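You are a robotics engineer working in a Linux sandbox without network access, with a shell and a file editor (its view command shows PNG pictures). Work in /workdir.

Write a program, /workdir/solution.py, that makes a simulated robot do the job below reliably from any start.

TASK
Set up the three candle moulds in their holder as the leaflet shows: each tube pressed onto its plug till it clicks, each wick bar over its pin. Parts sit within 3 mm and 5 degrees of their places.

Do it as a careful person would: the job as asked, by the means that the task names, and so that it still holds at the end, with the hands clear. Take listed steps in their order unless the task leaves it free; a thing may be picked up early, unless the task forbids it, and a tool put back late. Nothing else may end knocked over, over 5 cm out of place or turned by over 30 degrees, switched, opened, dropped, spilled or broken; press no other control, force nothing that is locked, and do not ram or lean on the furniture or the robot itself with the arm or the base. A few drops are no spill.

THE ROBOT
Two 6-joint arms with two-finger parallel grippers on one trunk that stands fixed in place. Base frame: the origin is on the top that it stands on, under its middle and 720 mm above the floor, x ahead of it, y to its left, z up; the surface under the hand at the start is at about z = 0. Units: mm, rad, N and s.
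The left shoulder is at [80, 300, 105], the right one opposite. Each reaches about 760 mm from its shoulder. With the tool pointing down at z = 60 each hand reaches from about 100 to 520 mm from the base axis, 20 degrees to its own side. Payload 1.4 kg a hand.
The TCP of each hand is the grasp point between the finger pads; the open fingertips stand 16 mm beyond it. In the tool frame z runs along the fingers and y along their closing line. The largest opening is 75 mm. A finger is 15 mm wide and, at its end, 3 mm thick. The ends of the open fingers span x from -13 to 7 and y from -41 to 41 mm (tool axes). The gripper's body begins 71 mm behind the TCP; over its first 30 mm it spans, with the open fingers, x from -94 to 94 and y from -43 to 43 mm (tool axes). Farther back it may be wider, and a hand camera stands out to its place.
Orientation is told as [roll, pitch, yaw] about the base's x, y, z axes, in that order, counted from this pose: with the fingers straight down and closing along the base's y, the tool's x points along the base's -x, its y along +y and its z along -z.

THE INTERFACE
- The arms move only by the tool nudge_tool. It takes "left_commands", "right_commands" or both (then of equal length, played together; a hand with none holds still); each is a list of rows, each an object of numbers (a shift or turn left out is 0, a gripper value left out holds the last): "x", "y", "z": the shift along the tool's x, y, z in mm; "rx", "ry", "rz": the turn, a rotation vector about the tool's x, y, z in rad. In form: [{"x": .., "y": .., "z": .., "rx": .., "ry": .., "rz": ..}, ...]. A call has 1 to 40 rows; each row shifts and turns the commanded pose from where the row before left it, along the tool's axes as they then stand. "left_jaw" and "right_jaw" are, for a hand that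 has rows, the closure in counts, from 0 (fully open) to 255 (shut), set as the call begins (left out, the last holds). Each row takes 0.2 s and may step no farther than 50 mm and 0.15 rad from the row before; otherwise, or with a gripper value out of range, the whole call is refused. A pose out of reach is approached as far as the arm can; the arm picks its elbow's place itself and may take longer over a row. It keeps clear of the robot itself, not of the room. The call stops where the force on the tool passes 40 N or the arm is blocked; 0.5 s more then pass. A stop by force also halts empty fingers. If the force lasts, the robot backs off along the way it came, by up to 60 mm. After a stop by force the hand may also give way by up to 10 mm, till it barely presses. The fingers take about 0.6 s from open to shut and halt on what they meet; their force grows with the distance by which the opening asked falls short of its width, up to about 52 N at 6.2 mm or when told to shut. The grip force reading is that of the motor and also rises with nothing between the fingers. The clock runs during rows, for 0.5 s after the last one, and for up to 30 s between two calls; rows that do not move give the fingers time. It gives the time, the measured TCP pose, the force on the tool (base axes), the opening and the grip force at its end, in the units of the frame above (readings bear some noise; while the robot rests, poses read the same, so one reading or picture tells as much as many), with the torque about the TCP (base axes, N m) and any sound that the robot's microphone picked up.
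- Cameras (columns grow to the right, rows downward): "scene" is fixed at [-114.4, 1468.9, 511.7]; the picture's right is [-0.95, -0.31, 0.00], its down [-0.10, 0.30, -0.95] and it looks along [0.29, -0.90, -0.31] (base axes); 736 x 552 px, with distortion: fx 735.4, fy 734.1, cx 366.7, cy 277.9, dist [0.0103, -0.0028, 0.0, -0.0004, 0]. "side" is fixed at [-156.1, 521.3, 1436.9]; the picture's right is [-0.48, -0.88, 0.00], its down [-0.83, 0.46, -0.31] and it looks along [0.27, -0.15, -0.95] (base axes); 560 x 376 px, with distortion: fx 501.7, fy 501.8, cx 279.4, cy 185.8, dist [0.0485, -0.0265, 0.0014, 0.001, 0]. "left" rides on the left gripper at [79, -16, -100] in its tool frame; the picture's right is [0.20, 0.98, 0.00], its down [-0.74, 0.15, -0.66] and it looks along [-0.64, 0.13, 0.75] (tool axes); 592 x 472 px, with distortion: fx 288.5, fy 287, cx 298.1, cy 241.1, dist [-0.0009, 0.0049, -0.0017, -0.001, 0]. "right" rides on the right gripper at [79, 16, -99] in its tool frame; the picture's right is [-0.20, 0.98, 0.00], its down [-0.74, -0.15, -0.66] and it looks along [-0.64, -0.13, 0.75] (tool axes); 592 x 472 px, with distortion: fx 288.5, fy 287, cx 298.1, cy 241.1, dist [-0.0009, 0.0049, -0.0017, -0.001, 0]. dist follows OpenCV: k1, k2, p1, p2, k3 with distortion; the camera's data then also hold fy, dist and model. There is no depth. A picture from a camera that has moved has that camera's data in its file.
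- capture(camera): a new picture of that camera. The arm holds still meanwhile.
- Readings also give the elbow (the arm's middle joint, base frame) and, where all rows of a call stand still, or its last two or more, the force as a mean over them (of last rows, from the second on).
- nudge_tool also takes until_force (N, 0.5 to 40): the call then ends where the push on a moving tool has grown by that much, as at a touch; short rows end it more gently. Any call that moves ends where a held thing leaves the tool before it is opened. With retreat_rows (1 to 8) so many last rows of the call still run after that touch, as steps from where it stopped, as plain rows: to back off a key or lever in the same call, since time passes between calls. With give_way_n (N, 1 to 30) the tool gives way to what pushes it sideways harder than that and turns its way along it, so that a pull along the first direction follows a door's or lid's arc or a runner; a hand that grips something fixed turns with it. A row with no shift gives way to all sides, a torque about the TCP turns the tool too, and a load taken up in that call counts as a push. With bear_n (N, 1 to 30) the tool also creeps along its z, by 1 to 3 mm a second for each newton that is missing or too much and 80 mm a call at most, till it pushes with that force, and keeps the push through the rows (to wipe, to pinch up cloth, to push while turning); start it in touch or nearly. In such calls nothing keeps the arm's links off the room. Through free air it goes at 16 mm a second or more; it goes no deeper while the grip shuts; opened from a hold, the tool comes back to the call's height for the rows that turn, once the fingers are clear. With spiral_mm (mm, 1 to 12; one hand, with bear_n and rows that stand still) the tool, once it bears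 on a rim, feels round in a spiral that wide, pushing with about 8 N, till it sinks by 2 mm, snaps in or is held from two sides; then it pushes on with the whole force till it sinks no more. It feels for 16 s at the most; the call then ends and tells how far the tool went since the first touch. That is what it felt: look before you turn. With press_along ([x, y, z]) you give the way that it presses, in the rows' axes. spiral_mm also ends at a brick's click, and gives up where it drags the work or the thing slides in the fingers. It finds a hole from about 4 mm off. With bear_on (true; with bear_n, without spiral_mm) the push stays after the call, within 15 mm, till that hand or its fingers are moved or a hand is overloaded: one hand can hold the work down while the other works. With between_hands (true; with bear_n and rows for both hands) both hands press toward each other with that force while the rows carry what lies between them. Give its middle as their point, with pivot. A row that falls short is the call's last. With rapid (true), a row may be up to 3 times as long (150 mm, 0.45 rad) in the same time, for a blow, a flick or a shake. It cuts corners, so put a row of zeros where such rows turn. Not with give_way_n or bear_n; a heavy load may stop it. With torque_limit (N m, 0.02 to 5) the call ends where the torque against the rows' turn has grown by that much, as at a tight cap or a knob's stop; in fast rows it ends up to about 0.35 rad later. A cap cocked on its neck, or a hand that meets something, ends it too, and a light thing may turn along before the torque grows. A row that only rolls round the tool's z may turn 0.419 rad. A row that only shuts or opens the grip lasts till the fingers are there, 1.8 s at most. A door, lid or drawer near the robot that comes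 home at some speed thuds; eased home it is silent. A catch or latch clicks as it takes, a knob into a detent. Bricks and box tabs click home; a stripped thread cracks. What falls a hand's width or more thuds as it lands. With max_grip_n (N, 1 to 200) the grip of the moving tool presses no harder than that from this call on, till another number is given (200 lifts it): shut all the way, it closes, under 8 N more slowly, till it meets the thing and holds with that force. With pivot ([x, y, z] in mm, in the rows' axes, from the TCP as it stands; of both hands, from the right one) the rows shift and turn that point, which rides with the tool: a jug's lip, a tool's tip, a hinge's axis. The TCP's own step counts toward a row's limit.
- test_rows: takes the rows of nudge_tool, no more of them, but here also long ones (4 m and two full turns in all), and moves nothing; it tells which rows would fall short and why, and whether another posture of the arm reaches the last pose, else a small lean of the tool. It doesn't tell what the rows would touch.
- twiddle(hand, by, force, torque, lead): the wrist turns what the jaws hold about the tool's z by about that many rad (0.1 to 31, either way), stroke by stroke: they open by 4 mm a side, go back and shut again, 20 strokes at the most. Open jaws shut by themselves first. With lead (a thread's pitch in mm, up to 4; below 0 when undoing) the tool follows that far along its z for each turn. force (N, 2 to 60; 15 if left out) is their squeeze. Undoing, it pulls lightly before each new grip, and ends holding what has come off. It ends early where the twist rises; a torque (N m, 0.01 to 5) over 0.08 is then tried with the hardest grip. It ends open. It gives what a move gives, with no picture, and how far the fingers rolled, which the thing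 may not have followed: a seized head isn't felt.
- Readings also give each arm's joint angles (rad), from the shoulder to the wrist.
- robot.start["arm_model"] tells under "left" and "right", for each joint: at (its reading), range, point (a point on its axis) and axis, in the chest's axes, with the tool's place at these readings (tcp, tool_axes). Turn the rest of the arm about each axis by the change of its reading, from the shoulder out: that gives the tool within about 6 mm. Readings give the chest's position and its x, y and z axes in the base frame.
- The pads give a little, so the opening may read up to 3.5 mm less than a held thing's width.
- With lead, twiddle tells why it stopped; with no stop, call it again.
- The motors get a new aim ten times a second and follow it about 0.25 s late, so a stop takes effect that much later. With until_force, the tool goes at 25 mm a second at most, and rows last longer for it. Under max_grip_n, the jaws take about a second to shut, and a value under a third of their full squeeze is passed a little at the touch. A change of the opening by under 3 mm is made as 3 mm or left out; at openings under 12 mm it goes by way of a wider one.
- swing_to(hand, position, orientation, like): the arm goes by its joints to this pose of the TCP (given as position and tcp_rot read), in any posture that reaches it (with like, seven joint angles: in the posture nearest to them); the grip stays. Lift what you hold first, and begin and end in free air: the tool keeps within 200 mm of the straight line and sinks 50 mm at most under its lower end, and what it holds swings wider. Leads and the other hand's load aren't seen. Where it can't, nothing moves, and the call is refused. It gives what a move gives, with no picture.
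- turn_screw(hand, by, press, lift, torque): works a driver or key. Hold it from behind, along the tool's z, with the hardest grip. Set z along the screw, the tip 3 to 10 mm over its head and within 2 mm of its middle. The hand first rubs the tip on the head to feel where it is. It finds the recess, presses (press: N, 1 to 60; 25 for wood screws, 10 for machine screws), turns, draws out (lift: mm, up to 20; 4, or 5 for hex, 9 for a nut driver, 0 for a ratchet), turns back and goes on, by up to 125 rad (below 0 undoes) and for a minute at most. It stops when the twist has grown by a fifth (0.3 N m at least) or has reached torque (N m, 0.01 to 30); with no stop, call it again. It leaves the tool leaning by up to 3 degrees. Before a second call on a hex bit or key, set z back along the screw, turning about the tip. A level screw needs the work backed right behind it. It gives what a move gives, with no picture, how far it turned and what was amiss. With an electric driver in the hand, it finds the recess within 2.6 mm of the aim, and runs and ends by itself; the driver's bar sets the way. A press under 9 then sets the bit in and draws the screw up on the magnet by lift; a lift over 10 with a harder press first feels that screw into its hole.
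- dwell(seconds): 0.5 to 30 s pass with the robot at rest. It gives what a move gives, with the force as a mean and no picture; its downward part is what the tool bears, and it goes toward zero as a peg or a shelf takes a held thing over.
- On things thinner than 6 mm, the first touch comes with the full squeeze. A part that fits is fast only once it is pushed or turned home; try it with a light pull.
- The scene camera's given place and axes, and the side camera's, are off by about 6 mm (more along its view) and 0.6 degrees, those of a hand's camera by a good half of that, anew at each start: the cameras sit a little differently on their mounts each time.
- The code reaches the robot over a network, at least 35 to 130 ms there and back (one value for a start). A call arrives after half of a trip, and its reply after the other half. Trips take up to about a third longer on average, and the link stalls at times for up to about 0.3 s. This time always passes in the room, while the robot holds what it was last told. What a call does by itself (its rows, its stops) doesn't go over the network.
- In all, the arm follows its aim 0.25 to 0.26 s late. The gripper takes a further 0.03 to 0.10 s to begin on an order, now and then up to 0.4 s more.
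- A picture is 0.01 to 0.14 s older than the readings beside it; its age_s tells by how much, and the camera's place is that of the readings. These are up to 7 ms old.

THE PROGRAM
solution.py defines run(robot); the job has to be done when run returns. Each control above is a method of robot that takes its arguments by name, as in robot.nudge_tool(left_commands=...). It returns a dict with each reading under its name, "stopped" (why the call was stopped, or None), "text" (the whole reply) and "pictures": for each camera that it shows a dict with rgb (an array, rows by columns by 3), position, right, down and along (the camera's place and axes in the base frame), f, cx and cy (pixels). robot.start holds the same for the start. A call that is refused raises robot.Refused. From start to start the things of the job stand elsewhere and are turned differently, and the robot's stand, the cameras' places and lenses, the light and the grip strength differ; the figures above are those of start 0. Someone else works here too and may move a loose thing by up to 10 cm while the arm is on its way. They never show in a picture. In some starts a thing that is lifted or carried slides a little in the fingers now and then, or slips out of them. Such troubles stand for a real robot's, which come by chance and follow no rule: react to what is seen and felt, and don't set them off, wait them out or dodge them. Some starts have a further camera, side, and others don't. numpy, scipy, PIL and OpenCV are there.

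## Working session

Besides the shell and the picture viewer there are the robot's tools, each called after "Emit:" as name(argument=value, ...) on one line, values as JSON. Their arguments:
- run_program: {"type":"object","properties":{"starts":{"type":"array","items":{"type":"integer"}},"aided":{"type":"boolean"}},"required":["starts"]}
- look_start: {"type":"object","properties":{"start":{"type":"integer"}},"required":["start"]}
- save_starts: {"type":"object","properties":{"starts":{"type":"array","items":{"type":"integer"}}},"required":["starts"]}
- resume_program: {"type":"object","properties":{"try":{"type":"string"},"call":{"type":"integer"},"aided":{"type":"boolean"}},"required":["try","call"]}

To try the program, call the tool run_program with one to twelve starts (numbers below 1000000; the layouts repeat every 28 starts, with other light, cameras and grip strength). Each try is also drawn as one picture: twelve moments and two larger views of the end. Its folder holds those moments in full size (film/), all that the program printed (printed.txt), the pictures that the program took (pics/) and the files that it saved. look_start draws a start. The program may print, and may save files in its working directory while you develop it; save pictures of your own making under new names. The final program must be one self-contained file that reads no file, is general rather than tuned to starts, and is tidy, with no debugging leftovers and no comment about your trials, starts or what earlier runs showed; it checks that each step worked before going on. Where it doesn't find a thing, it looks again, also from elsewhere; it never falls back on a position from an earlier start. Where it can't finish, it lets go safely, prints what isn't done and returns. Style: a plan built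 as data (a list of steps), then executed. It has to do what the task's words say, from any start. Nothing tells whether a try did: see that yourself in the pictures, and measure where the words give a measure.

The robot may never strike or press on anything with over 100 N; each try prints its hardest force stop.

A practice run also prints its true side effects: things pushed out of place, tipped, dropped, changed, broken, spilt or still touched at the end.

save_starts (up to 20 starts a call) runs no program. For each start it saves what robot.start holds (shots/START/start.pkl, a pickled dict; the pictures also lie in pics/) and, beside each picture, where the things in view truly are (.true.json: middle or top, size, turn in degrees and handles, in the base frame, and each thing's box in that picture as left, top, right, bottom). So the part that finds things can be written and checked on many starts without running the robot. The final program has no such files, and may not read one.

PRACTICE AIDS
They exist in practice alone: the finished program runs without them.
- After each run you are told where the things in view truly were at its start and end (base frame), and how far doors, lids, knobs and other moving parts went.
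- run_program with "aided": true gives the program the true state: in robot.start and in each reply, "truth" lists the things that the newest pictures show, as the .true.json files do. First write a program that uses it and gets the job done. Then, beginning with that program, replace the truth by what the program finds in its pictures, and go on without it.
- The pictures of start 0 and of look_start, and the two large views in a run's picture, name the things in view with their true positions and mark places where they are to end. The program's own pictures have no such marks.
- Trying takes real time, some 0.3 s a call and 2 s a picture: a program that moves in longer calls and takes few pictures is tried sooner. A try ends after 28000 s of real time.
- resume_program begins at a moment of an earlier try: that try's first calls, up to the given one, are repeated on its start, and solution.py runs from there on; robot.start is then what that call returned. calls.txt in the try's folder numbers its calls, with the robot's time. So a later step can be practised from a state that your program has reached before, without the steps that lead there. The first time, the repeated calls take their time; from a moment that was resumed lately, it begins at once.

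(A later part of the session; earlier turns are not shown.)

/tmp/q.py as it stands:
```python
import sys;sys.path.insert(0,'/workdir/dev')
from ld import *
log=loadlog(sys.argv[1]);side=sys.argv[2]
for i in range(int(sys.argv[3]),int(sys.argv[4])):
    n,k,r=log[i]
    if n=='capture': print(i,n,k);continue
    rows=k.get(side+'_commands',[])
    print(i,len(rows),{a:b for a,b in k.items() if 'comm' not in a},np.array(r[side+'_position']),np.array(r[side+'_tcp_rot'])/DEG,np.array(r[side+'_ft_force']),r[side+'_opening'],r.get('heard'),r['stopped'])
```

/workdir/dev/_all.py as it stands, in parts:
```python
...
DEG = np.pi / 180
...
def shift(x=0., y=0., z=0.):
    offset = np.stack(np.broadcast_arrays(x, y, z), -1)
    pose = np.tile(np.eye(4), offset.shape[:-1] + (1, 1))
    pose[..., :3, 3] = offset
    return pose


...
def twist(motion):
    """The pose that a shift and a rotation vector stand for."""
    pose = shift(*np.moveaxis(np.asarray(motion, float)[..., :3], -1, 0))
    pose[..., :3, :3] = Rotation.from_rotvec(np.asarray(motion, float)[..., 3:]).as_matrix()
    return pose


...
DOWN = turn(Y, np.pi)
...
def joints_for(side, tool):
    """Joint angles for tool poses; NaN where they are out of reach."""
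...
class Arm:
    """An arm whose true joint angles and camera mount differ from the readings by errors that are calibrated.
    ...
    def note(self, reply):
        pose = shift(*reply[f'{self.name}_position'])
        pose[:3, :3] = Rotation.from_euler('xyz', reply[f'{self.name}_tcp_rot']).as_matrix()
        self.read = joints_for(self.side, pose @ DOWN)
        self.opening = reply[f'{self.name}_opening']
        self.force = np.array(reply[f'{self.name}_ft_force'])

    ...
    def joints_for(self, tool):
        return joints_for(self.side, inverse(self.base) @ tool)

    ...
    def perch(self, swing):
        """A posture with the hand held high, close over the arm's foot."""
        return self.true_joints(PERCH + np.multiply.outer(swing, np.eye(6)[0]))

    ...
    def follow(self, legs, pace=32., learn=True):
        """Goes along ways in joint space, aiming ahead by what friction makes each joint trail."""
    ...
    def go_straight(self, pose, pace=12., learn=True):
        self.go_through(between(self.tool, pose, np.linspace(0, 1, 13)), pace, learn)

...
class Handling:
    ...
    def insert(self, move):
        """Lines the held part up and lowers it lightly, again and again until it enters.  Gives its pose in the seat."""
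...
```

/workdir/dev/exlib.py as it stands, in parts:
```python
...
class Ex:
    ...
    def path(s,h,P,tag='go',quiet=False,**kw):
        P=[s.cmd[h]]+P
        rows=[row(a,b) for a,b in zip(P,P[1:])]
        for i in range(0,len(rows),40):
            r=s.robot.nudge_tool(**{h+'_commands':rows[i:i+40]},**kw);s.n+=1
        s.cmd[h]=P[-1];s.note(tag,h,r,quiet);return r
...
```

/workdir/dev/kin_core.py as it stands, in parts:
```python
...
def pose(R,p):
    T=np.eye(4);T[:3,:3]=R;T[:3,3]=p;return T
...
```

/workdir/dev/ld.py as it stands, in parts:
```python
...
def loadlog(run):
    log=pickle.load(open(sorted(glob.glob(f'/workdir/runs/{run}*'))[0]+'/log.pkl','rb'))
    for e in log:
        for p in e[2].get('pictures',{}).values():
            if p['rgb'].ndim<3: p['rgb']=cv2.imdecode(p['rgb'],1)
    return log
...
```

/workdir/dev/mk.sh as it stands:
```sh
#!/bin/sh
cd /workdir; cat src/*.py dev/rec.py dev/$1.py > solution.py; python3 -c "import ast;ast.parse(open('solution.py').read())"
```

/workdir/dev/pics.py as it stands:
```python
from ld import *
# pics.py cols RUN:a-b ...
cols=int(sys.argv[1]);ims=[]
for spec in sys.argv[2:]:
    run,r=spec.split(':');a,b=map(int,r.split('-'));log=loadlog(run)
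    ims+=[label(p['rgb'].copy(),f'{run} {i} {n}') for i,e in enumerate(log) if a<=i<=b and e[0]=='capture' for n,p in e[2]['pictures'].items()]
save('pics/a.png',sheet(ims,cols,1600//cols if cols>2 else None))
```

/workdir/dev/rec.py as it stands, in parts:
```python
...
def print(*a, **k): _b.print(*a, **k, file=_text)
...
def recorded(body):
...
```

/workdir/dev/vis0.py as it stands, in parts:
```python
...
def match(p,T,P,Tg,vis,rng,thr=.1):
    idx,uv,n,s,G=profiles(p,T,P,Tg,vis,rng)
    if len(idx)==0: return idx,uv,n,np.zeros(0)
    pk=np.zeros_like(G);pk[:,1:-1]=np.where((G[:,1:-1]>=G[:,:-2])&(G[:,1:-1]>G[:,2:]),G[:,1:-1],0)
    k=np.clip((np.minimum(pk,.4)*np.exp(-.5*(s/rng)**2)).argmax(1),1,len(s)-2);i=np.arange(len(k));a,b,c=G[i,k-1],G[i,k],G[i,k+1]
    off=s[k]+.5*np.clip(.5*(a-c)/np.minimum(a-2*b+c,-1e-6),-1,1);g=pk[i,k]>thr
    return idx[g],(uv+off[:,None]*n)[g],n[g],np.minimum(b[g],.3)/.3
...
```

```bash
cd /workdir && export OMP_NUM_THREADS=1; for r in 016_start3:229 017_start3:291 018_start1:371; do run=${r%:*}; c=${r#*:}; for side in left right; do python3 /tmp/q.py $run $side $((c-5)) $((c+1)) | grep -v "^[0-9]* 0 "; done; grep -a " move " runs/$run/dbg.txt runs/$run/printed.txt 2>/dev/null | awk -v c=$c '{split($1,a,":"); if (a[2]<c) l=$0} END{print l}'; done
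```

```text
224 capture {'camera': 'left'}
225 5 {} [ 326.1 -131.7   26.5] [ -2.23 -24.81 -56.72] [-0.6 -0.2  0.4] 69.9 None None
226 5 {'left_jaw': 255} [ 326.  -131.8   26.4] [ -2.23 -24.81 -56.72] [-2.2  1.8  0. ] 44.6 None None
227 5 {} [ 324.2 -127.9   53.3] [ -2.18 -23.49 -56.72] [ 0.1  0.2 -3. ] 44.6 None None
228 capture {'camera': 'left'}
229 40 {} [ 319.6 -158.7  143.7] [  9.68 -39.99 -67.9 ] [-0.6  0.5 -0.5] 0.0 None stopped in row 5 (left hand): the held thing left the tool; the commanded pose is now the measured one
224 capture {'camera': 'left'}
228 capture {'camera': 'left'}
runs/016_start3/printed.txt:217 move middle tube left w 46.0 hold [ 3.65  0.   31.63] -66 from [ 343.36 -157.72   23.  ] to [300. 220.  50.] False (28, 13)
286 capture {'camera': 'right'}
288 capture {'camera': 'right'}
286 capture {'camera': 'right'}
287 6 {} [ 140.8 -169.    42.9] [ -4.7   39.99 -66.06] [ 0.2 -1.7  1.6] 42.1 None None
288 capture {'camera': 'right'}
289 5 {} [ 134.7 -160.    29.8] [ -4.81  39.53 -65.49] [ 0.3 -1.3  1.1] 42.1 None None
290 5 {'right_jaw': 255} [ 133.6 -159.9   29.3] [ -4.98  39.48 -65.78] [ 1.4 -2.   1.7] 34.8 None None
291 5 {} [ 134.8 -159.2   66.2] [ -4.98  39.48 -65.78] [ 0.1  0.2 -2.3] 0.0 None stopped in row 5 (right hand): the held thing left the tool; the commanded pose is now the measured one
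runs/017_start3/printed.txt:284 move slim tube right w 36.0 hold [-3.24  0.   27.35] 54 from [ 116.78 -137.21   18.  ] to [481.26 -31.55  92.  ] True (38, 38)
367 capture {'camera': 'right'}
366 4 {} [ 321.5 -150.4   34.8] [  0.92 -39.53 -21.89] [0.9 1.6 0. ] 59.7 None None
367 capture {'camera': 'right'}
368 5 {} [ 334.  -154.9   21.7] [  1.26 -39.48 -22.4 ] [-0.4  0.8  1.7] 59.7 None None
369 3 {} [ 333.  -156.9   21.2] [  0.8  -39.82 -22.29] [1.1 1.6 1. ] 59.7 None None
370 5 {'right_jaw': 255} [ 333.1 -157.2   21.2] [  0.8  -39.88 -22.63] [0.4 0.1 0.2] 34.8 None None
371 5 {} [ 333.7 -158.4   57.2] [  0.63 -39.76 -22.57] [ 1.4  1.1 -1.6] 0.0 None stopped in row 5 (right hand): the held thing left the tool; the commanded pose is now the measured one
runs/018_start1/dbg.txt:362 move slim tube right w 36.0 hold [3.06 0.   7.57] -50 from [ 342.6  -164.79   18.  ] to [ 280. -140.   65.] False (28, 13)
```

```bash
cd /workdir && export OMP_NUM_THREADS=1; cat > /tmp/t.py <<'E'
import glob,re,os,numpy as np
for d in sorted(glob.glob('runs/01[5-9]*')):
    f=d+'/dbg.txt' if os.path.exists(d+'/dbg.txt') else d+'/printed.txt'
    k=0;out=[];n=0
    for l in open(f,errors='ignore'):
        if ' move ' in l and 'hold' in l: k=0;n+=1
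        m=re.match(r'\s+held (\w+ \w+) (\S+) (\S+) \[(.*)\]',l)
        if m:
            v=np.array(m[4].split(),float);k+=1
            if float(m[2])>.6 and ((k>1 and (np.linalg.norm(v[:3])>2.2 or np.linalg.norm(v[3:])>2.2)) or np.linalg.norm(v[:3])>5 or np.linalg.norm(v[3:])>6): out.append(f'#{n}.{k} {m[1]} {np.round(v,1).tolist()}')
        if 'slipped' in l: out.append(f'#{n} SLIP')
    if out: print(d[5:],n,out)
E
python3 /tmp/t.py | cut -c1-400; grep -a -A12 "slipped" runs/016_start3/printed.txt runs/017_start3/printed.txt runs/018_start1/dbg.txt | grep " move "
```

```text
015_start0 13 ['#9.1 slim tube [4.8, -0.6, -4.0, 0.6, -2.2, -0.4]']
016_start3 15 ['#2.2 middle plug [5.0, 0.7, -4.9, -0.6, 1.9, 0.0]', '#7 SLIP', '#10.2 slim tube [2.3, 0.1, 1.0, -0.3, -3.8, 0.4]', '#12.6 slim tube [1.6, -0.1, 2.0, 0.2, 0.1, -0.2]', '#14.1 slim tube [-10.1, -0.0, -8.5, -0.6, 0.0, -0.0]']
016_start36 13 ['#3.2 slim plug [0.4, 0.2, -3.4, -0.0, 2.5, 0.2]']
016_start6 15 ['#1.2 middle tube [-2.7, 0.1, 3.1, 0.1, -0.9, 0.3]']
017_start10 11 ['#5.2 middle tube [0.7, 0.5, 1.7, -0.4, 2.2, -0.4]']
017_start24 15 ['#6.2 middle plug [-2.1, 0.1, 0.7, 0.1, 1.8, -0.0]', '#7.2 slim plug [-1.8, -0.2, 1.4, -0.0, 1.8, 0.0]']
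017_start3 15 ['#10 SLIP', '#13.2 middle bar [-0.9, 0.1, 0.8, -0.1, 4.7, 0.3]']
017_start36 14 ['#3.2 slim plug [0.3, 0.2, -3.4, -0.0, 2.6, 0.2]', '#3.3 slim plug [0.1, 0.1, -3.0, -0.0, 1.7, 0.4]', '#5.2 stout tube [-0.3, -0.1, 1.2, 0.3, 2.4, 0.4]', '#14.2 short bar [2.3, 0.1, -2.8, -0.2, 0.0, 0.1]', '#14.3 short bar [-2.4, 0.1, 2.8, 0.0, 0.5, -0.1]']
018_start1 17 ['#11 SLIP', '#16.2 short bar [-0.5, -0.1, 3.3, 0.0, -0.8, -0.1]']
018_start11 12 ['#6.2 middle tube [1.6, 0.1, -1.9, -0.0, -1.9, -0.0]']
018_start12 13 ['#4.2 slim plug [-1.1, -0.2, 2.7, -0.0, -1.0, 0.1]', '#5.2 slim plug [8.1, -0.2, 27.3, 0.0, 0.6, 0.0]', '#7.2 middle tube [1.8, -0.1, 2.0, 0.3, -1.9, -0.2]']
018_start13 20 ['#2.2 middle plug [-2.3, 0.1, 1.4, 0.0, 2.1, -0.0]']
018_start14 12 ['#6.2 middle tube [-1.5, -0.0, 2.9, 0.0, -0.6, 0.0]']
018_start15 13 ['#1.3 stout plug [1.4, -0.2, -1.0, -0.2, -2.5, 0.1]', '#5.2 stout tube [5.5, -0.0, 4.4, 0.2, -1.5, -0.2]']
018_start16 13 ['#3.2 middle plug [-2.0, 0.2, 1.2, 0.2, 1.8, -0.1]']
018_start18 16 ['#8.2 stout tube [-0.2, -0.1, 1.5, -0.1, 2.2, -0.1]']
018_start20 12 ['#2.2 middle plug [-2.0, 0.0, 1.3, 0.0, 2.3, -0.0]', '#3.2 slim plug [-2.6, 0.1, 1.3, 0.1, 1.8, -0.1]']
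018_start22 14 ['#5.1 stout tube [13.4, -0.4, 30.0, 0.9, 0.0, -0.3]', '#8.2 slim tube [-2.8, 0.0, 2.5, 0.0, -0.1, 0.0]', '#9.4 slim tube [-0.0, -0.0, -0.0, -0.0, 2.6, 0.0]']
019_start1 14 ['#6.2 stout tube [1.9, -0.0, 4.1, -0.4, 0.1, 0.1]', '#10.2 slim tube [1.5, 0.0, 2.6, 0.4, -0.0, -0.3]', '#10.4 slim tube [1.4, -0.0, 1.8, 0.0, -0.0, -0.0]', '#13.2 short bar [-0.1, -0.0, 2.8, -0.0, -2.0, 0.1]', '#14.2 short bar [-0.8, -0.0, 0.4, -0.0, 2.2, -0.1]']
019_start13 14 ['#4.2 stout tube [2.3, 0.0, 1.0, 0.0, -4.6, -0.0]', '#7.2 middle tube [1.1, 0.1, 3.2, 0.0, 0.8, -0.0]']
019_start17 14 ['#3.1 slim plug [7.4, -0.1, 21.0, -0.0, -0.3, 0.0]', '#4.2 stout tube [-0.3, -0.3, 1.0, 0.8, 2.1, 0.9]', '#6.2 middle tube [-1.8, 0.1, 1.2, -0.1, -3.1, -0.1]']
019_start18 13 ['#13.3 short bar [1.0, -0.0, 0.2, 0.2, 3.0, -0.2]']
019_start25 11 ['#7.1 middle tube [12.1, -0.1, 24.5, 0.5, -1.0, 0.0]', '#9.2 slim tube [1.0, -0.0, 0.3, 0.1, -2.2, -0.1]', '#10.3 slim tube [4.2, -0.0, 4.9, -0.3, 2.9, 0.2]', '#10.4 slim tube [-6.2, -0.2, -5.2, -0.2, 12.0, 0.2]', '#11.3 slim tube [-0.4, -0.1, -1.2, 0.2, 9.2, -0.3]']
019_start27 8 ['#8 SLIP']
runs/016_start3/printed.txt-237 move middle tube left w 46.0 hold [3.06 0.   2.57] -50 from [ 282.54 -206.96   23.  ] to [160.  80.  50.] False (26, 11)
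runs/016_start3/printed.txt-259 move middle tube right w 46.0 hold [-2.46  0.   23.15] 38 from [158.95  82.82  50.  ] to [395.99 -31.65  77.  ] True (15, 15)
runs/017_start3/printed.txt-301 move slim tube right w 36.0 hold [-3.24  0.   27.35] 54 from [ 117.51 -138.53   18.  ] to [481.26 -31.55  92.  ] True (38, 38)
runs/018_start1/dbg.txt-379 move slim tube right w 36.0 hold [3.06 0.   7.57] -50 from [ 343.5  -164.01   18.  ] to [ 280. -140.   65.] False (28, 13)
runs/018_start1/dbg.txt-401 move slim tube left w 36.0 hold [-2.46  0.   38.15] 38 from [ 280.57 -141.09   65.  ] to [433.58 176.13  92.  ] True (15, 15)
```

```bash
cd /workdir && export OMP_NUM_THREADS=1; python3 dev/pics.py 3 019_start27:259-275
```

```text
(no output)
```

View /workdir/pics/a.png

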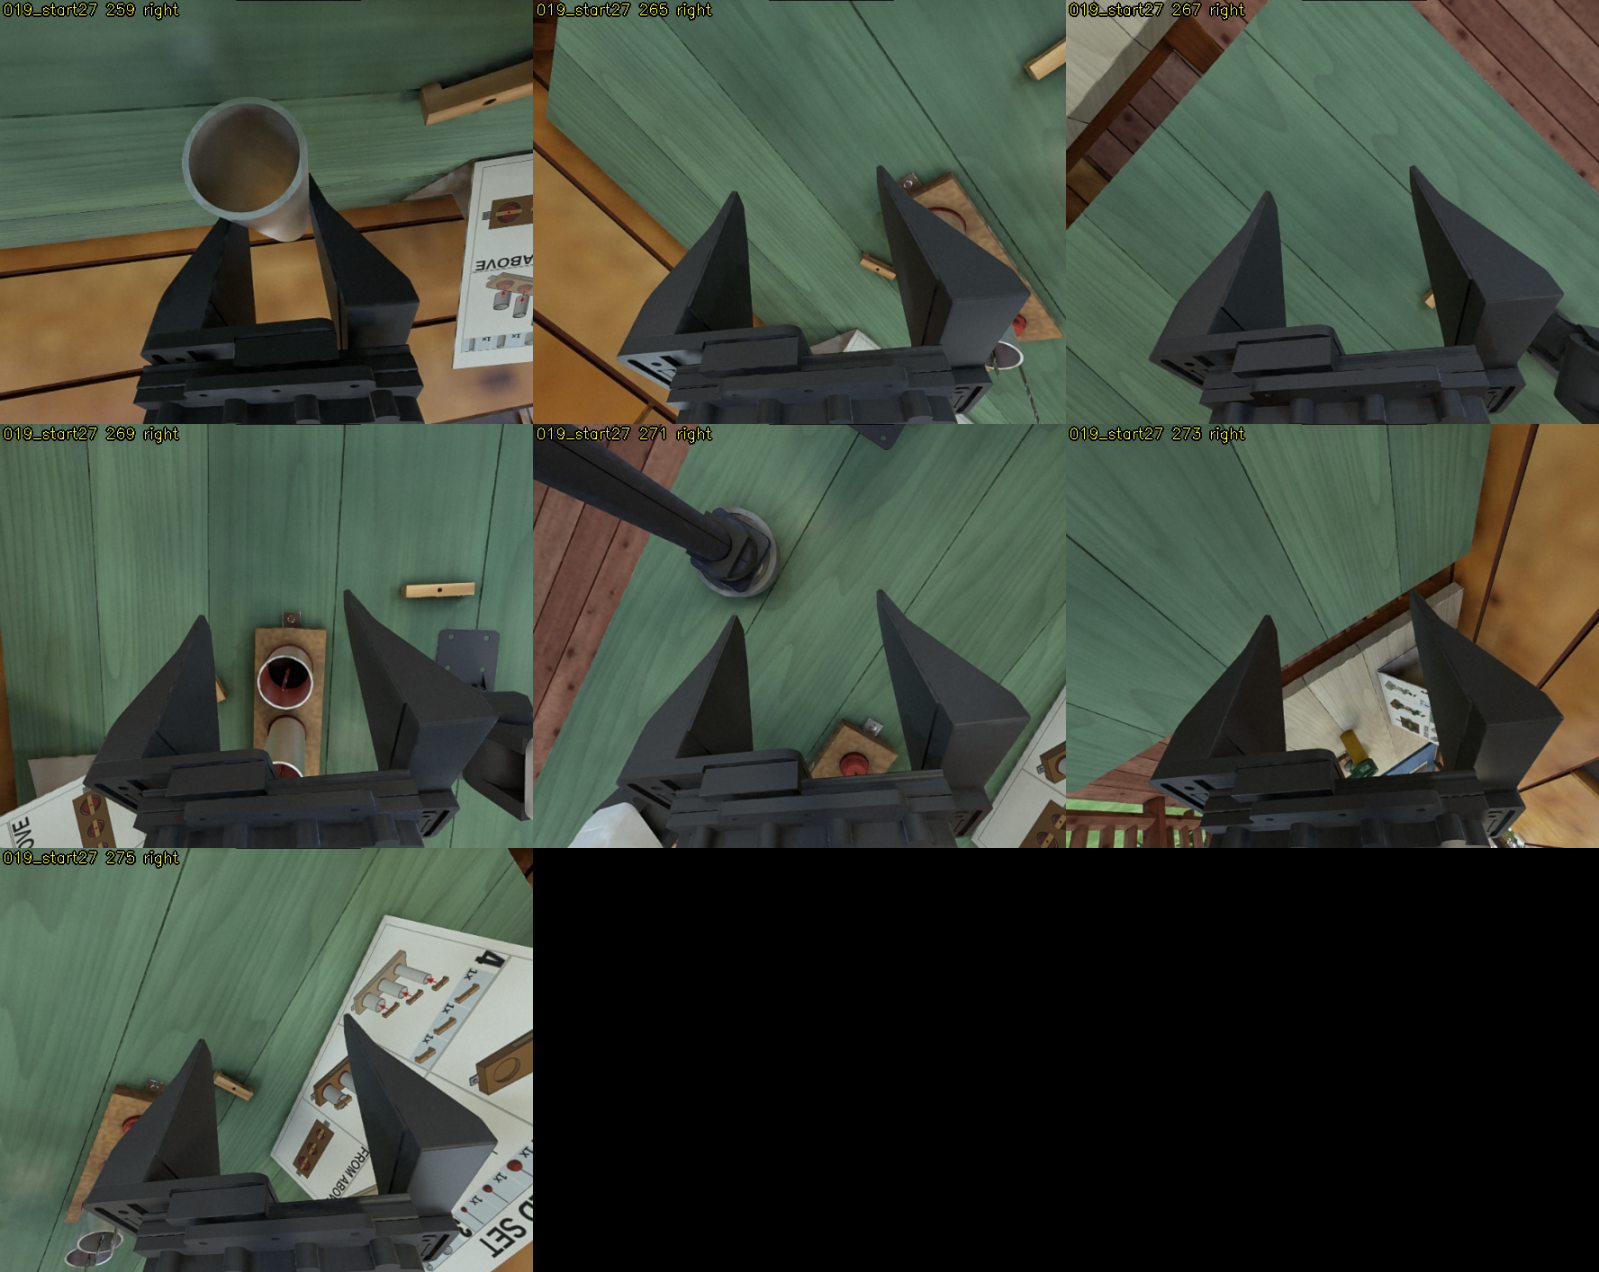

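```bash
cd /workdir && export OMP_NUM_THREADS=1; awk '/move middle tube/{p=1} p' runs/019_start25/dbg.txt | cut -c1-170 | head -120
```

```text
189 move middle tube left w 46.0 hold [3.06 0.   2.57] -50 from [302.6  -51.31  23.  ] to [ 220. -140.   50.] False (27, 11)
    see middle tube 0.82 15.6 [ 0.5   1.27  0.87  0.01  0.24 -0.16]
    see middle tube 0.85 18.1 [ 2.08  0.88  1.06 -0.   -0.19  0.2 ]
    opening 44.6 grip 53.0
    held middle tube 0.73 13.9 [ 1.1  -0.05  0.58  0.01  0.3  -0.  ]
    held middle tube 0.84 19.0 [-0.05  0.01  0.12 -0.01 -0.02 -0.02]
    inspect middle tube [('middle tube', 0.93), ('middle tube', 0.3)] [0.58 0.81]
211 move middle tube left w 46.0 hold [-1.5   0.   23.71] 22 from [ 220.99 -138.94   50.  ] to [408.02 152.63  77.  ] True (16, 16)
    see middle tube 0.97 17.5 [-0.76 -0.08  0.68 -0.09  0.32 -0.  ]
    see middle tube 0.95 15.3 [-2.18 -1.28  0.11  0.1  -0.1  -0.  ]
    opening 44.9 grip 52.6
    held middle tube 0.96 11.0 [12.1  -0.13 24.51  0.5  -1.03  0.02]
222 Trouble in the step "press the middle tube onto its plug": the middle tube cannot be put down as it is held
    held middle tube 0.96 15.4 [-0.01  0.02  0.01  0.01 -0.    0.01]
    held middle tube 0.92 15.5 [-0.21  0.12  0.33  0.05  0.18 -0.01]
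    inspect middle tube [('middle tube', 0.99)] [0.74 0.76]
236 move middle tube left w 46.0 hold [-1.5   0.   23.71] 22 from [ 221.03 -137.92   50.  ] to [408.02 152.63  77.  ] True (16, 16)
    see middle tube 0.99 18.4 [-0.68 -0.69  0.6  -0.12  0.24 -0.  ]
    see middle tube 0.94 14.6 [-2.38 -1.08  0.96  0.06  0.01 -0.  ]
    opening 44.9 grip 53.3
    held middle tube 0.8 7.2 [ 1.49 -0.04 -1.22  0.06 -0.11 -0.02]
    held middle tube 0.94 12.7 [ 0.03 -0.01  0.11 -0.07 -0.05  0.03]
    held middle tube 0.97 13.5 [ 0.01 -0.02 -0.    0.02  0.01 -0.01]
    see middle plug 0.86 25.2 [-0.1  -0.21  0.71  0.17  0.02 -0.03]
    hover [-1.88  0.5  12.42]
258    tap [0 0] [-0.51 -0.04  4.13] entry 10.0 [-0.2  0.6  1. ]
259    press 4 [-0.82  0.96  0.13 -0.08  0.42 -0.06] [-2.6  0.   3.6] 
260    press 8 [-0.93  0.51 -0.55 -0.05  0.47 -0.12] [ 0.9 -0.4  8. ] 
261    press 12 [-1.44  0.34 -1.53 -0.03  0.52 -0.29] [-0.4 -0.2 11.6] 
262    press 16 [-1.82  0.87 -2.47  0.06  0.67 -0.23] [-1.9  0.6 13.7] 
263    press 20 [-2.87  0.45 -4.24  0.14  1.02 -0.39] [-1.7  0.4 17.1] snap
264    press 24 [-4.04  0.92 -5.5   0.29  1.39 -0.41] [-1.8  0.7 19.9] snap
    see middle plug 0.94 25.6 [0.17 0.74 0.63 0.02 0.16 0.05]
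    see middle tube 0.96 19.1 [-0.15 -0.44  0.22 -0.15 -0.05 -0.  ]
  check middle tube [-0.42 -0.2   0.22 -0.14  0.07 -0.  ]
    inspect slim tube [('slim tube', 0.98)] [ 0.45 -0.41]
271 move slim tube left w 36.0 hold [-3.24  0.    7.35] 54 from [302.43 238.6   18.  ] to [ 220. -140.   65.] False (36, 13)
    see slim tube 1.0 13.7 [-0.83  0.09  0.78  0.04  0.01  0.09]
    see slim tube 1.0 15.5 [ 0.52 -0.09  0.25  0.05  0.01 -0.13]
    opening 34.6 grip 52.7
    held slim tube 1.0 8.6 [ 1.23 -0.06  0.29 -0.13  0.1   0.19]
    held slim tube 0.98 8.2 [ 1.02 -0.04  0.34  0.09 -2.22 -0.11]
    inspect slim tube [('slim tube', 0.96)] [-0.06  0.27]
297 move slim tube left w 36.0 hold [-2.46  0.   28.15] 38 from [ 219.89 -140.33   65.  ] to [468.04 212.82  92.  ] True (24, 24)
    see slim tube 0.95 7.1 [ 1.73  0.45  2.39  0.03  0.09 -0.  ]
    see slim tube 0.96 8.0 [-1.74 -0.77  0.87 -0.13 -0.04 -0.  ]
    opening 34.6 grip 52.7
    held slim tube 0.54 2.1 [ 1.51  0.01 -0.08 -0.1   0.69  0.07]
    held slim tube 0.59 3.2 [ 0.54 -0.05  0.44  0.11 -1.09 -0.08]
    held slim tube 0.67 3.4 [ 4.21 -0.01  4.89 -0.28  2.88  0.23]
    see slim plug 0.73 2.3 [-0.2   2.41 -1.53 -0.1   0.05 -0.  ]
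    hover [ 8.78 -1.86 30.64]
316    tap [0 0] [23.69 -0.54 30.14] entry 10.0 [-1.5 -0.1 12.7]
    held slim tube 0.73 2.4 [-6.23 -0.18 -5.25 -0.22 12.    0.23]
    see slim plug 0 -inf [-0.  0.  0.  0. -0. -0.]
318 Trouble in the step "press the slim tube onto its plug": the slim plug is not seen where it should be
    held slim tube 0.74 5.2 [ 0.59  0.06  0.88  0.02  0.21 -0.03]
    held slim tube 0.75 5.7 [ 0.52  0.03  0.81  0.    0.04 -0.  ]
329 Trouble in the step "press the slim tube onto its plug": the left arm was stopped: out of reach
    inspect slim tube [('slim tube', 0.93)] [ 1.64 10.64]
332 move slim tube left w 36.0 hold [-2.88  0.   27.78] 46 from [ 400.41 -197.36   65.  ] to [468.04 212.82  92.  ] True (30, 30)
    see slim tube 0.92 11.3 [-3.75 -1.53  0.05  0.11  0.14  0.  ]
    see slim tube 1.0 14.7 [-0.1  -0.03  0.3   0.03  0.1  -0.  ]
    opening 35.0 grip 52.8
    held slim tube 1.0 10.7 [-0.76 -0.01  0.21  0.22  5.05 -0.25]
    held slim tube 1.0 11.4 [-0.14  0.02  0.06  0.03  0.17 -0.03]
    held slim tube 0.98 7.1 [-0.38 -0.06 -1.16  0.19  9.23 -0.26]
    see slim plug 0.61 3.1 [-0.86  2.39 -0.81  0.1  -0.08 -0.  ]
    hover [37.6  -3.11 -2.75]
355    tap [0 0] [43.33 -9.82 -2.99] entry 10.0 [1.4 0.1 0.9]
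356    press 3 [ 50.61 -11.41  -5.94 -11.03 -14.09  -5.69] [-2.4  1.2 11.5] 
357    press 7 [ 50.56 -12.28  -7.   -11.2  -14.13  -5.85] [-3.9  0.8 13.6] 
358    press 10 [ 50.66 -12.91  -8.1  -11.23 -13.93  -6.27] [-5.4 -0.3 15.9] 
359    press 13 [ 49.78 -13.48  -9.93 -11.13 -13.8   -6.61] [-6.5  0.  18.3] 
360    press 17 [ 49.53 -13.87 -11.59 -10.8  -13.85  -7.03] [-4.8  1.5 21. ] 
361    press 20 [ 47.85 -13.84 -17.48 -10.73 -13.15  -7.17] [-5.   1.6 23.4] 
   [call 364 stopped: stopped in row 3 (left hand): the force on the tool passed its limit at 40 N (the readings are from ]
365 Trouble in the step "press the slim tube onto its plug": the left arm was stopped: stopped in row 3 (left hand): the force on the tool passed its limit at 40 N (the r
    see slim tube 0.3 -4.5 [-2.18 -3.41 -0.89  3.14  4.15  0.  ]
371 Trouble in the step "press the slim tube onto its plug": the slim tube is not seen where it should be
    on base slim tube 0.37 -2.2 [-7.05 -1.99 -1.81  6.24 -6.17  0.  ]
371 Trouble in the step "press the slim tube onto its plug": the slim tube cannot be gripped on its plug
371 Trouble in the step "press the slim tube onto its plug": the slim tube cannot be gripped on its plug
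371 Trouble in the step "press the slim tube onto its plug": the slim tube cannot be gripped on its plug
371 Trouble in the step "press the slim tube onto its plug": the slim tube cannot be gripped on its plug
Not done: press the slim tube onto its plug; lay the long bar over its pin; lay the middle bar over its pin; lay the short bar over its pin; check the stout mould; check 
```

```bash
cd /workdir && export OMP_NUM_THREADS=1; python3 /tmp/q.py 019_start25 left 305 318; python3 /tmp/q.py 019_start25 left 343 356; python3 dev/pics.py 3 019_start25:306-318 019_start25:342-354
```

```text
305 5 {'left_jaw': 255} [ 209.  -156.6  106.6] [   6.7   -40.16 -139.69] [-1.4  3.7 -0.4] 34.6 None None
306 5 {} [ 209.6 -153.5  136.8] [   5.61  -39.88 -138.88] [-3.6  4.8 -3.2] 34.6 None None
307 capture {'camera': 'left'}
308 33 {} [464.9 208.4 294.9] [ -3.32 -41.83  16.67] [ 0.7 -0.8  2. ] 34.6 None None
309 capture {'camera': 'left'}
310 13 {} [466.5 205.9 169.8] [ -5.67 -43.49  18.22] [ 1.  -1.6  8.6] 34.6 None None
311 capture {'camera': 'left'}
312 5 {} [466.7 208.4 171. ] [ -6.99 -46.64  19.31] [-0.1 -1.   7.2] 34.6 None None
313 5 {} [467.3 208.2 169.6] [ -7.1  -46.7   19.77] [-4.7  0.7  7.4] 34.6 None None
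314 5 {} [468.3 209.1 169.7] [ -6.82 -46.93  19.48] [-2.6 -0.3  9.2] 34.6 None None
315 12 {} [477.3 209.7 169.6] [ -7.96 -49.9   21.08] [-1.5 -0.1 12.7] 34.6 None None
316 5 {} [479.7 209.  171.1] [ -6.88 -48.13  20.23] [-2.1  1.1  1. ] 34.6 None None
317 capture {'camera': 'left'}
343 6 {} [ 377.2 -210.7  113.7] [ -1.83 -56.21 -60.45] [-3.8  5.1 -2.2] 59.7 None None
344 5 {'left_jaw': 255} [ 377.1 -209.5  112.6] [ -1.72 -55.81 -60.5 ] [-0.4  2.6  1.1] 35.0 None None
345 5 {} [ 373.  -200.3  136.8] [ -1.2  -59.13 -60.79] [-0.6  0.6 -3.4] 35.0 None None
346 capture {'camera': 'left'}
347 27 {} [472.4 235.  248.8] [  4.87 -57.18 -65.49] [1.2 0.5 0.9] 35.0 None None
348 capture {'camera': 'left'}
349 10 {} [480.8 215.7 140.3] [ 13.64 -61.99 -73.51] [1.3 1.8 8.9] 35.0 None None
350 capture {'camera': 'left'}
351 8 {} [477.9 214.9 139.1] [ 25.32 -71.28 -87.61] [3.3 0.9 7.6] 35.0 None None
352 10 {} [484.7 218.9 130.1] [ 28.02 -68.58 -88.58] [ 2.1 -0.2  0.8] 34.6 None None
353 9 {} [484.8 222.8 123.6] [ 27.39 -67.32 -87.49] [1.9 0.8 0.2] 34.6 None None
354 16 {} [488.3 217.7 123.2] [ 30.48 -68.41 -90.93] [1.4 0.1 0.9] 34.6 None None
355 4 {} [501.4 213.2 120.1] [  48.93  -72.99 -112.19] [-2.4  1.2 11.5] 34.6 None None
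```

View /workdir/pics/a.png

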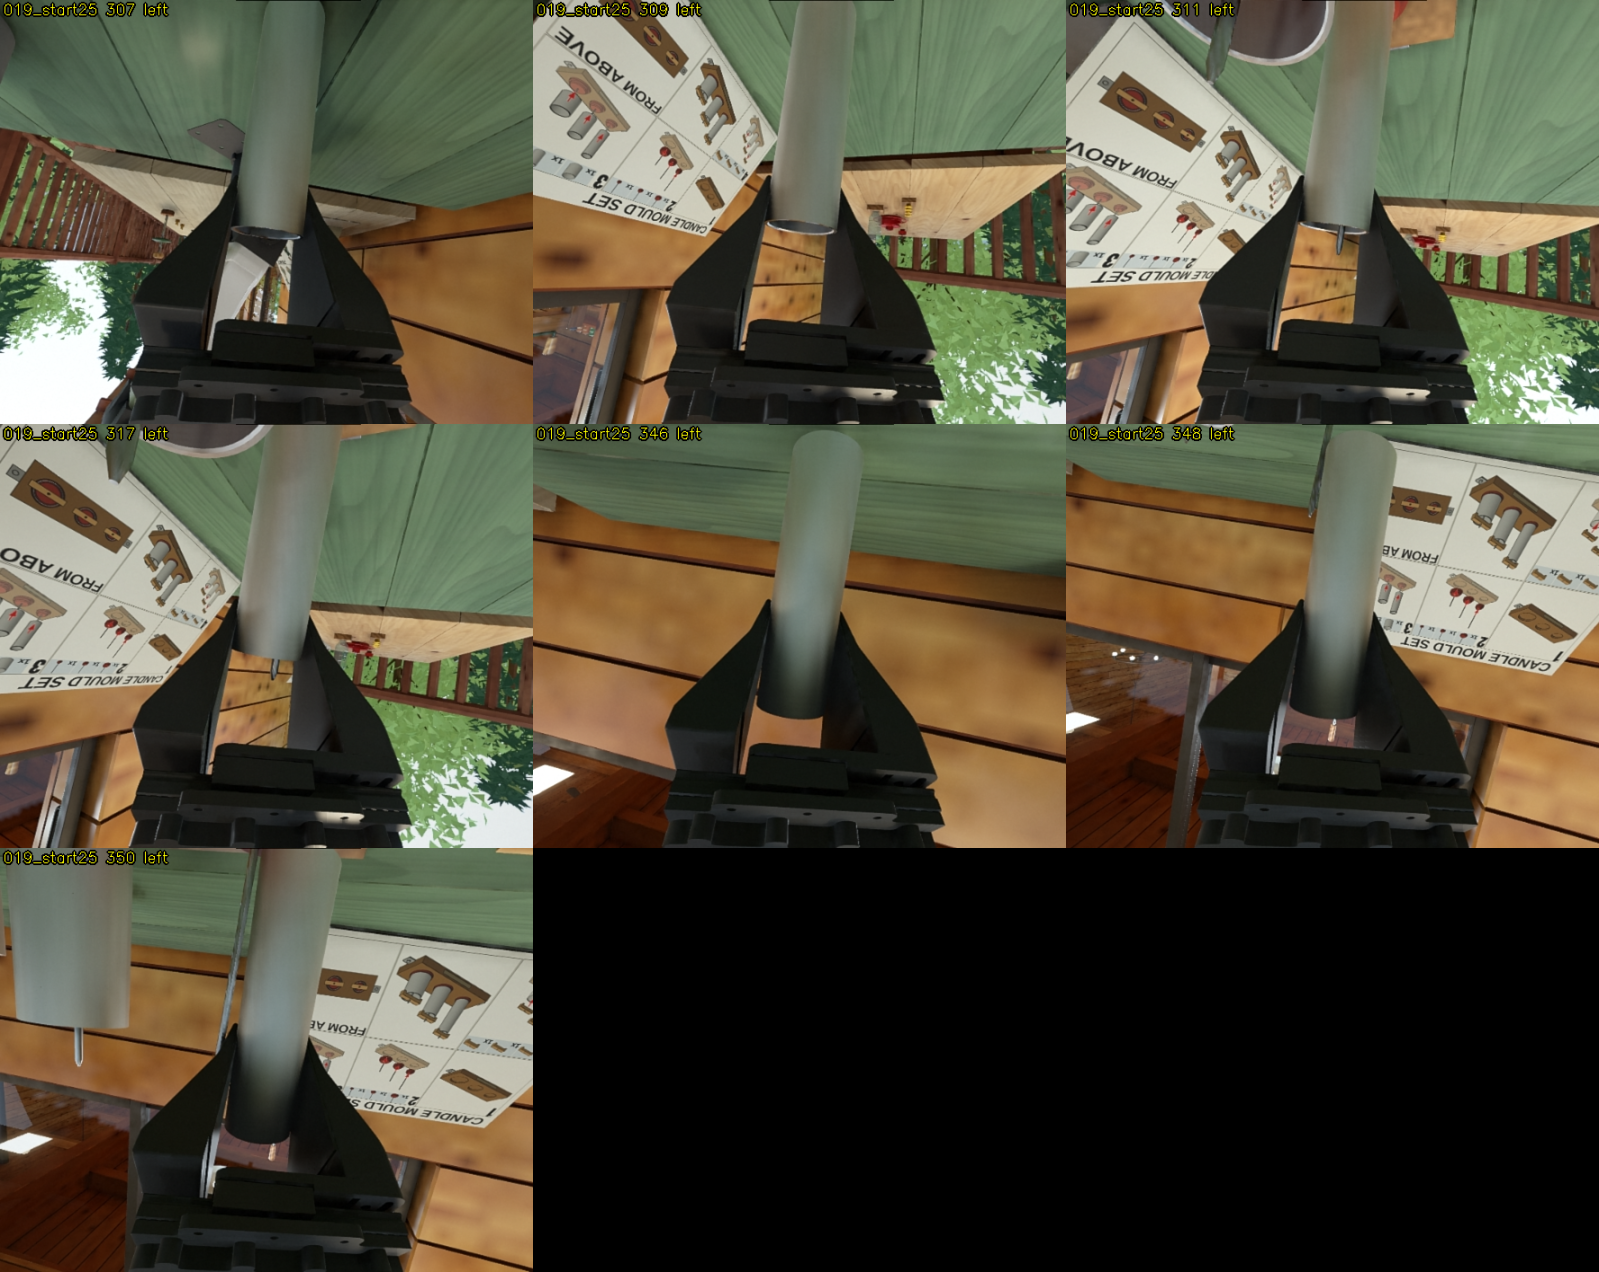

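```bash
cd /workdir && export OMP_NUM_THREADS=1; cat > /tmp/t.py <<'E'
import sys;sys.path.insert(0,'/workdir/dev')
from ld import *
log=loadlog('019_start25');name='left';side=1
def rd(r):
    p=shift(*r[name+'_position']);p[:3,:3]=Rotation.from_euler('xyz',r[name+'_tcp_rot']).as_matrix();return p@DOWN
cmd=rd(log[0][2])
for j in range(1,350):
    n,k,r=log[j]
    rows=k.get(name+'_commands',[])
    for m,x in enumerate(rows):
        cmd=cmd@twist([x[a] for a in ('x','y','z','rx','ry','rz')])
    if j>=305 and n!='capture':
        print(j,len(rows),k.get('left_jaw',''),'cmd',joints_for(side,cmd)/DEG,'read',joints_for(side,rd(r))/DEG,np.array(r['left_joint angles'])[[0,1,3,4,5,6]]/DEG,[l for l in r['text'].split('\n') if 'reach' in l or 'stopped' in l])
E
python3 /tmp/t.py | cut -c1-400
```

```text
305 5 255 cmd [ 64.27  33.65  70.32  57.07  54.22 -66.2 ] read [ 64.05  32.45  70.62  57.21  53.73 -66.67] [ 64.11  32.37  70.59  57.18  53.69 -66.58] []
306 5  cmd [ 63.88  34.4   60.4   66.38  54.21 -66.68] read [ 63.84  33.38  62.04  65.84  53.76 -66.83] [ 63.83  33.4   61.99  65.89  53.69 -66.92] []
308 33  cmd [ 17.87  17.42  50.19  75.04 110.21  27.32] read [ 17.73  16.22  51.7   74.04 109.17  26.47] [ 17.7   16.27  51.62  74.08 109.21  26.53] []
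310 13  cmd [ 18.1    5.48  99.09  36.53 108.58  27.66] read [ 17.84   4.32  97.55  37.85 108.86  26.83] [ 17.82   4.3   97.57  37.82 108.8   26.81] []
312 5  cmd [ 18.27   3.1  103.14  32.48 111.08  26.45] read [ 17.96   1.78 101.75  32.92 109.89  26.24] [ 17.88   1.78 101.7   32.89 109.78  26.18] []
313 5  cmd [ 18.29   4.83 103.49  34.22 111.24  27.15] read [ 18.04   1.92 101.94  32.62 110.18  26.61] [ 17.99   2.01 101.87  32.72 110.18  26.7 ] []
314 5  cmd [ 18.07   4.83 103.72  34.22 111.21  26.52] read [ 17.95   1.99 101.95  32.36 110.28  26.27] [ 17.99   1.89 101.99  32.31 110.29  26.3 ] []
315 12  cmd [ 18.27   4.97 106.07  30.27 109.83  27.  ] read [ 18.1    1.87 103.88  27.64 111.8   26.  ] [ 18.11   1.89 103.82  27.67 111.73  26.01] []
316 5  cmd [ 18.09   4.82 101.01  34.45 109.83  26.99] read [ 17.85   3.73 100.45  31.12 111.2   26.2 ] [ 17.88   3.72 100.38  31.11 111.33  26.18] []
318 0  cmd [ 18.09   4.82 101.01  34.45 109.83  26.99] read [ 17.85   3.73 100.45  31.12 111.2   26.2 ] [ 17.88   3.72 100.38  31.23 111.21  26.18] []
320 14  cmd [ 17.91  13.35  58.08  64.74 110.8   26.31] read [ 17.6   12.14  60.08  63.87 109.86  26.04] [ 17.59  12.2   59.99  64.   109.89  26.13] []
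321 27  cmd [ 50.97  44.86  52.98  30.79  58.48 -25.79] read [ 50.82  42.76  55.42  30.79  59.36 -25.33] [ 50.82  42.91  55.29  30.88  59.3  -25.38] []
323 6  cmd [ 50.96  44.44  62.4   24.62  58.13 -26.2 ] read [ 50.71  41.87  61.51  22.88  56.59 -25.53] [ 50.71  41.88  61.42  22.92  56.61 -25.5 ] []
324 5  cmd [ 50.94  44.44  59.9   25.73  59.86 -26.5 ] read [ 50.83  41.88  61.29  23.16  57.23 -25.72] [ 50.82  41.88  61.19  23.32  57.18 -25.78] []
325 5  cmd [ 50.95  44.44  59.72  25.73  59.86 -26.69] read [ 50.95  42.07  60.7   23.86  57.81 -25.78] [ 50.88  42.11  60.62  23.89  57.81 -25.78] []
326 5  cmd [ 50.8   44.44  62.09  25.73  59.86 -26.83] read [ 50.89  41.81  61.36  23.16  57.79 -25.71] [ 50.88  41.88  61.19  23.32  57.81 -25.78] []
327 10  cmd [ 50.69  44.53  63.65  22.75  59.86 -27.02] read [ 50.84  41.36  62.84  21.27  57.35 -25.88] [ 50.82  41.31  62.91  21.2   57.41 -25.9 ] []
328 5 56 cmd [ 50.69  44.53  63.65  22.75  59.86 -27.02] read [ 50.87  41.2   62.75  21.31  56.89 -25.81] [ 50.88  41.2   62.8   21.2   56.89 -25.78] ["left hand out of reach, approached as far as the arm can: row 1 (row 1: the arm can't take that pose from this posture; short by 0.0 mm and 0.087 rad)"]
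329 23  cmd [48.03 29.6  52.45 39.78 72.59 66.98] read [45.95 21.87 70.67 25.36 67.65 66.91] [45.89 21.89 70.59 25.38 67.61 66.98] []
330 5 0 cmd [48.03 29.6  52.45 39.78 72.59 66.98] read [45.91 21.86 70.64 25.73 67.64 66.97] [45.89 21.89 70.59 25.73 67.61 66.98] []
332 19  cmd [56.56 31.39 74.01 24.95 87.95 -3.59] read [55.09 26.32 84.22 14.19 84.13 -3.31] [55.12 26.3  84.28 14.21 84.11 -3.32] []
333 5 51 cmd [56.56 31.39 74.01 24.95 87.95 -3.59] read [55.29 26.35 84.24 14.18 84.63 -3.36] [55.29 26.3  84.28 14.21 84.63 -3.38] []
335 6  cmd [57.24 38.3  66.74 24.54 88.4  -1.74] read [56.15 32.75 78.69 12.3  85.13 -2.07] [56.09 32.72 78.72 12.32 85.03 -2.12] []
336 6  cmd [57.24 38.3  66.74 24.54 88.4  -1.75] read [56.17 32.44 78.53 12.65 85.07 -1.83] [56.21 32.37 78.61 12.61 85.03 -1.78] []
337 6  cmd [57.24 38.3  66.74 24.54 88.4  -2.64] read [56.15 32.63 78.26 12.64 84.9  -2.31] [56.21 32.72 78.21 12.72 85.03 -2.29] []
338 6  cmd [57.24 38.3  66.74 24.54 88.4  -1.75] read [56.23 32.38 78.76 12.48 85.12 -1.79] [56.21 32.37 78.72 12.49 85.08 -1.78] []
340 5  cmd [57.32 41.98 63.31 24.34 88.42 -2.4 ] read [56.39 36.4  74.86 12.64 85.33 -1.94] [56.38 36.38 74.83 12.72 85.31 -2.01] []
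341 6  cmd [57.76 41.98 63.31 24.34 88.42 -2.42] read [56.68 36.65 74.29 12.92 85.27 -2.29] [56.72 36.61 74.43 12.78 85.31 -2.29] []
342 6  cmd [57.76 41.98 63.31 24.34 88.42 -1.81] read [56.77 36.63 74.58 12.7  85.23 -2.08] [56.78 36.61 74.71 12.61 85.31 -2.12] []
343 6  cmd [57.98 41.98 63.31 24.34 88.42 -1.74] read [57.   36.36 75.07 12.47 85.3  -1.92] [57.01 36.38 75.   12.61 85.2  -2.01] []
344 5 255 cmd [57.98 41.98 63.31 24.34 88.42 -1.74] read [56.96 36.38 75.   12.92 85.35 -2.  ] [57.01 36.38 74.89 12.89 85.43 -2.01] []
345 5  cmd [57.95 35.11 67.06 21.32 88.39 -1.76] read [56.82 31.22 80.02  9.73 85.39 -2.04] [56.89 31.28 79.81  9.8  85.49 -2.01] []
347 27  cmd [ -1.05  14.31  61.09  71.65  47.81 -48.75] read [ -5.55  11.27  75.52  60.08  40.15 -52.64] [ -5.61  11.29  75.52  60.1   40.11 -52.71] []
349 10  cmd [ -0.08   5.23 105.9   32.81  47.72 -48.62] read [ -3.54   7.27 109.68  20.29  38.43 -47.41] [ -3.5    7.28 109.72  20.23  38.39 -47.38] []
```

```bash
cd /workdir && export OMP_NUM_THREADS=1; cat > dev/x4.py <<'E'


def body(robot):
    arm = Arm(robot, 'left')
    def show(t, r): _b.print(t, r['clock'], r['left_position'], r['left_tcp_rot'], np.array(r['left_joint angles'])/DEG, r['left_ft_force'], r['left_opening'], r['stopped'], [l for l in r['text'].split('\n') if not l.startswith(('left_','right_','chest','clock'))])
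    show('start', robot.start)
    zero = [dict(x=0,y=0,z=0,rx=0,ry=0,rz=0)]
    _b.print(robot.test_rows(left_commands=zero)['text'][:400])
    r = robot.nudge_tool(left_commands=zero*5, left_jaw=56); show('open', r)
    r = robot.nudge_tool(left_commands=zero*5); show('still', r)
    for _ in range(2):
        r = robot.swing_to(hand='left', position=r['left_position'], orientation=r['left_tcp_rot'], like=r['left_joint angles']); show('swing', r)
    arm.note(r)
    given = robot.log[-1][1]; pose = shift(*given['position']); pose[:3,:3] = Rotation.from_euler('xyz', given['orientation']).as_matrix()
    arm.aim = joints_for(1, pose @ DOWN)
    arm.go_straight(arm.tool @ shift(z=-55)); _b.print((arm.aim-arm.read)/DEG)
    arm.go_straight(shift(z=150) @ arm.tool); _b.print((arm.aim-arm.read)/DEG)
    arm.follow([np.linspace(arm.joints, arm.perch(0.), 20)]); _b.print((arm.aim-arm.read)/DEG)
    r = robot.log[-1][2]; show('perch', r)
    r = robot.swing_to(hand='left', position=r['left_position'], orientation=r['left_tcp_rot'], like=r['left_joint angles']); show('swing', r)
run = recorded(body)
E
dev/mk.sh x4
```

```text
(no output)
```

Emit:
resume_program(try="019_start25", call=327)

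```text
start 25: the program ran to its end; ended at 675 s after 6 calls; force stops 0; side effects: none; picture: runs/020_start25/film.png
truly, at the start (base frame, mm): slim mould plug middle [526.0, 72.0, 84.0], turned 31.0 degrees; short wick bar middle [437.0, -33.0, 9.0], turned -66.0 degrees; middle mould plug middle [649.0, 362.0, 69.0], turned 130.0 degrees; middle wick bar middle [177.0, 137.0, 9.0], turned -177.0 degrees; stout mould plug middle [437.0, 311.0, 54.0], turned 7.0 degrees; long wick bar middle [597.0, 286.0, 9.0], turned -139.0 degrees; slim mould tube middle [301.0, 238.0, 18.0], turned -77.0 degrees; middle mould tube middle [301.0, -50.0, 23.0], turned -2.0 degrees; stout mould tube middle [217.0, 41.0, 27.0], turned 81.0 degrees
truly, at the end (base frame, mm): 
start 668.6 [386.0, -216.6, 138.9] [0.15, -1.054, -1.726] [ 50.82  41.31   0.    62.91  21.2   57.41 -25.9 ] [-0.8, 1.5, 6.8] 34.6 None ["left joints allow a turn about the tool's z of: [1.571, -2.618]"]
every row is in reach
open 670.1 [384.6, -216.9, 141.4] [0.147, -1.061, -1.73] [ 50.82  41.2    0.    62.8   21.31  56.89 -25.78] [-1.3, 0.4, -0.5] 58.7 None ["left hand out of reach, approached as far as the arm can: row 1 (row 1: the arm can't take that pose from this posture; short by 0.0 mm and 0.087 rad)", "left joints allow a turn about the tool's z of: [1.571, -2.443]"]
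still 671.7 [384.6, -216.9, 141.4] [0.147, -1.061, -1.728] [ 50.82  41.2    0.    62.8   21.31  56.89 -25.78] [0.4, 0.8, 0.1] 58.7 None ["left joints allow a turn about the tool's z of: [1.571, -2.443]"]
swing 672.4 [384.7, -216.9, 141.6] [0.148, -1.061, -1.73] [ 50.82  41.08   0.    62.8   21.2   56.89 -25.78] [0.0, -0.5, -0.1] 58.7 None []
swing 673.2 [384.5, -217.1, 141.5] [0.148, -1.061, -1.73] [ 50.88  41.2    0.    62.8   21.2   56.89 -25.78] [-0.4, 0.2, 0.5] 58.7 None []
[-0.29 -1.17  0.41  0.8  -0.73 -0.53]
Traceback (most recent call last):
  File "solution.py", line 2052, in run
    try: body(rec)
         ~~~~^^^^^
  File "solution.py", line 2079, in body
    arm.go_straight(shift(z=150) @ arm.tool); _b.print((arm.aim-arm.read)/DEG)
    ~~~~~~~~~~~~~~~^^^^^^^^^^^^^^^^^^^^^^^^^
  File "solution.py", line 993, in go_straight
    self.go_through(between(self.tool, pose, np.linspace(0, 1, 13)), pace, learn)
    ~~~~~~~~~~~~~~~^^^^^^^^^^^^^^^^^^^^^^^^^^^^^^^^^^^^^^^^^^^^^^^^^^^^^^^^^^^^^^
  File "solution.py", line 989, in go_through
    raise NoWay(f'the {self.name} arm cannot reach there')
<run_path>.NoWay: the left arm cannot reach there

cpu 0
```

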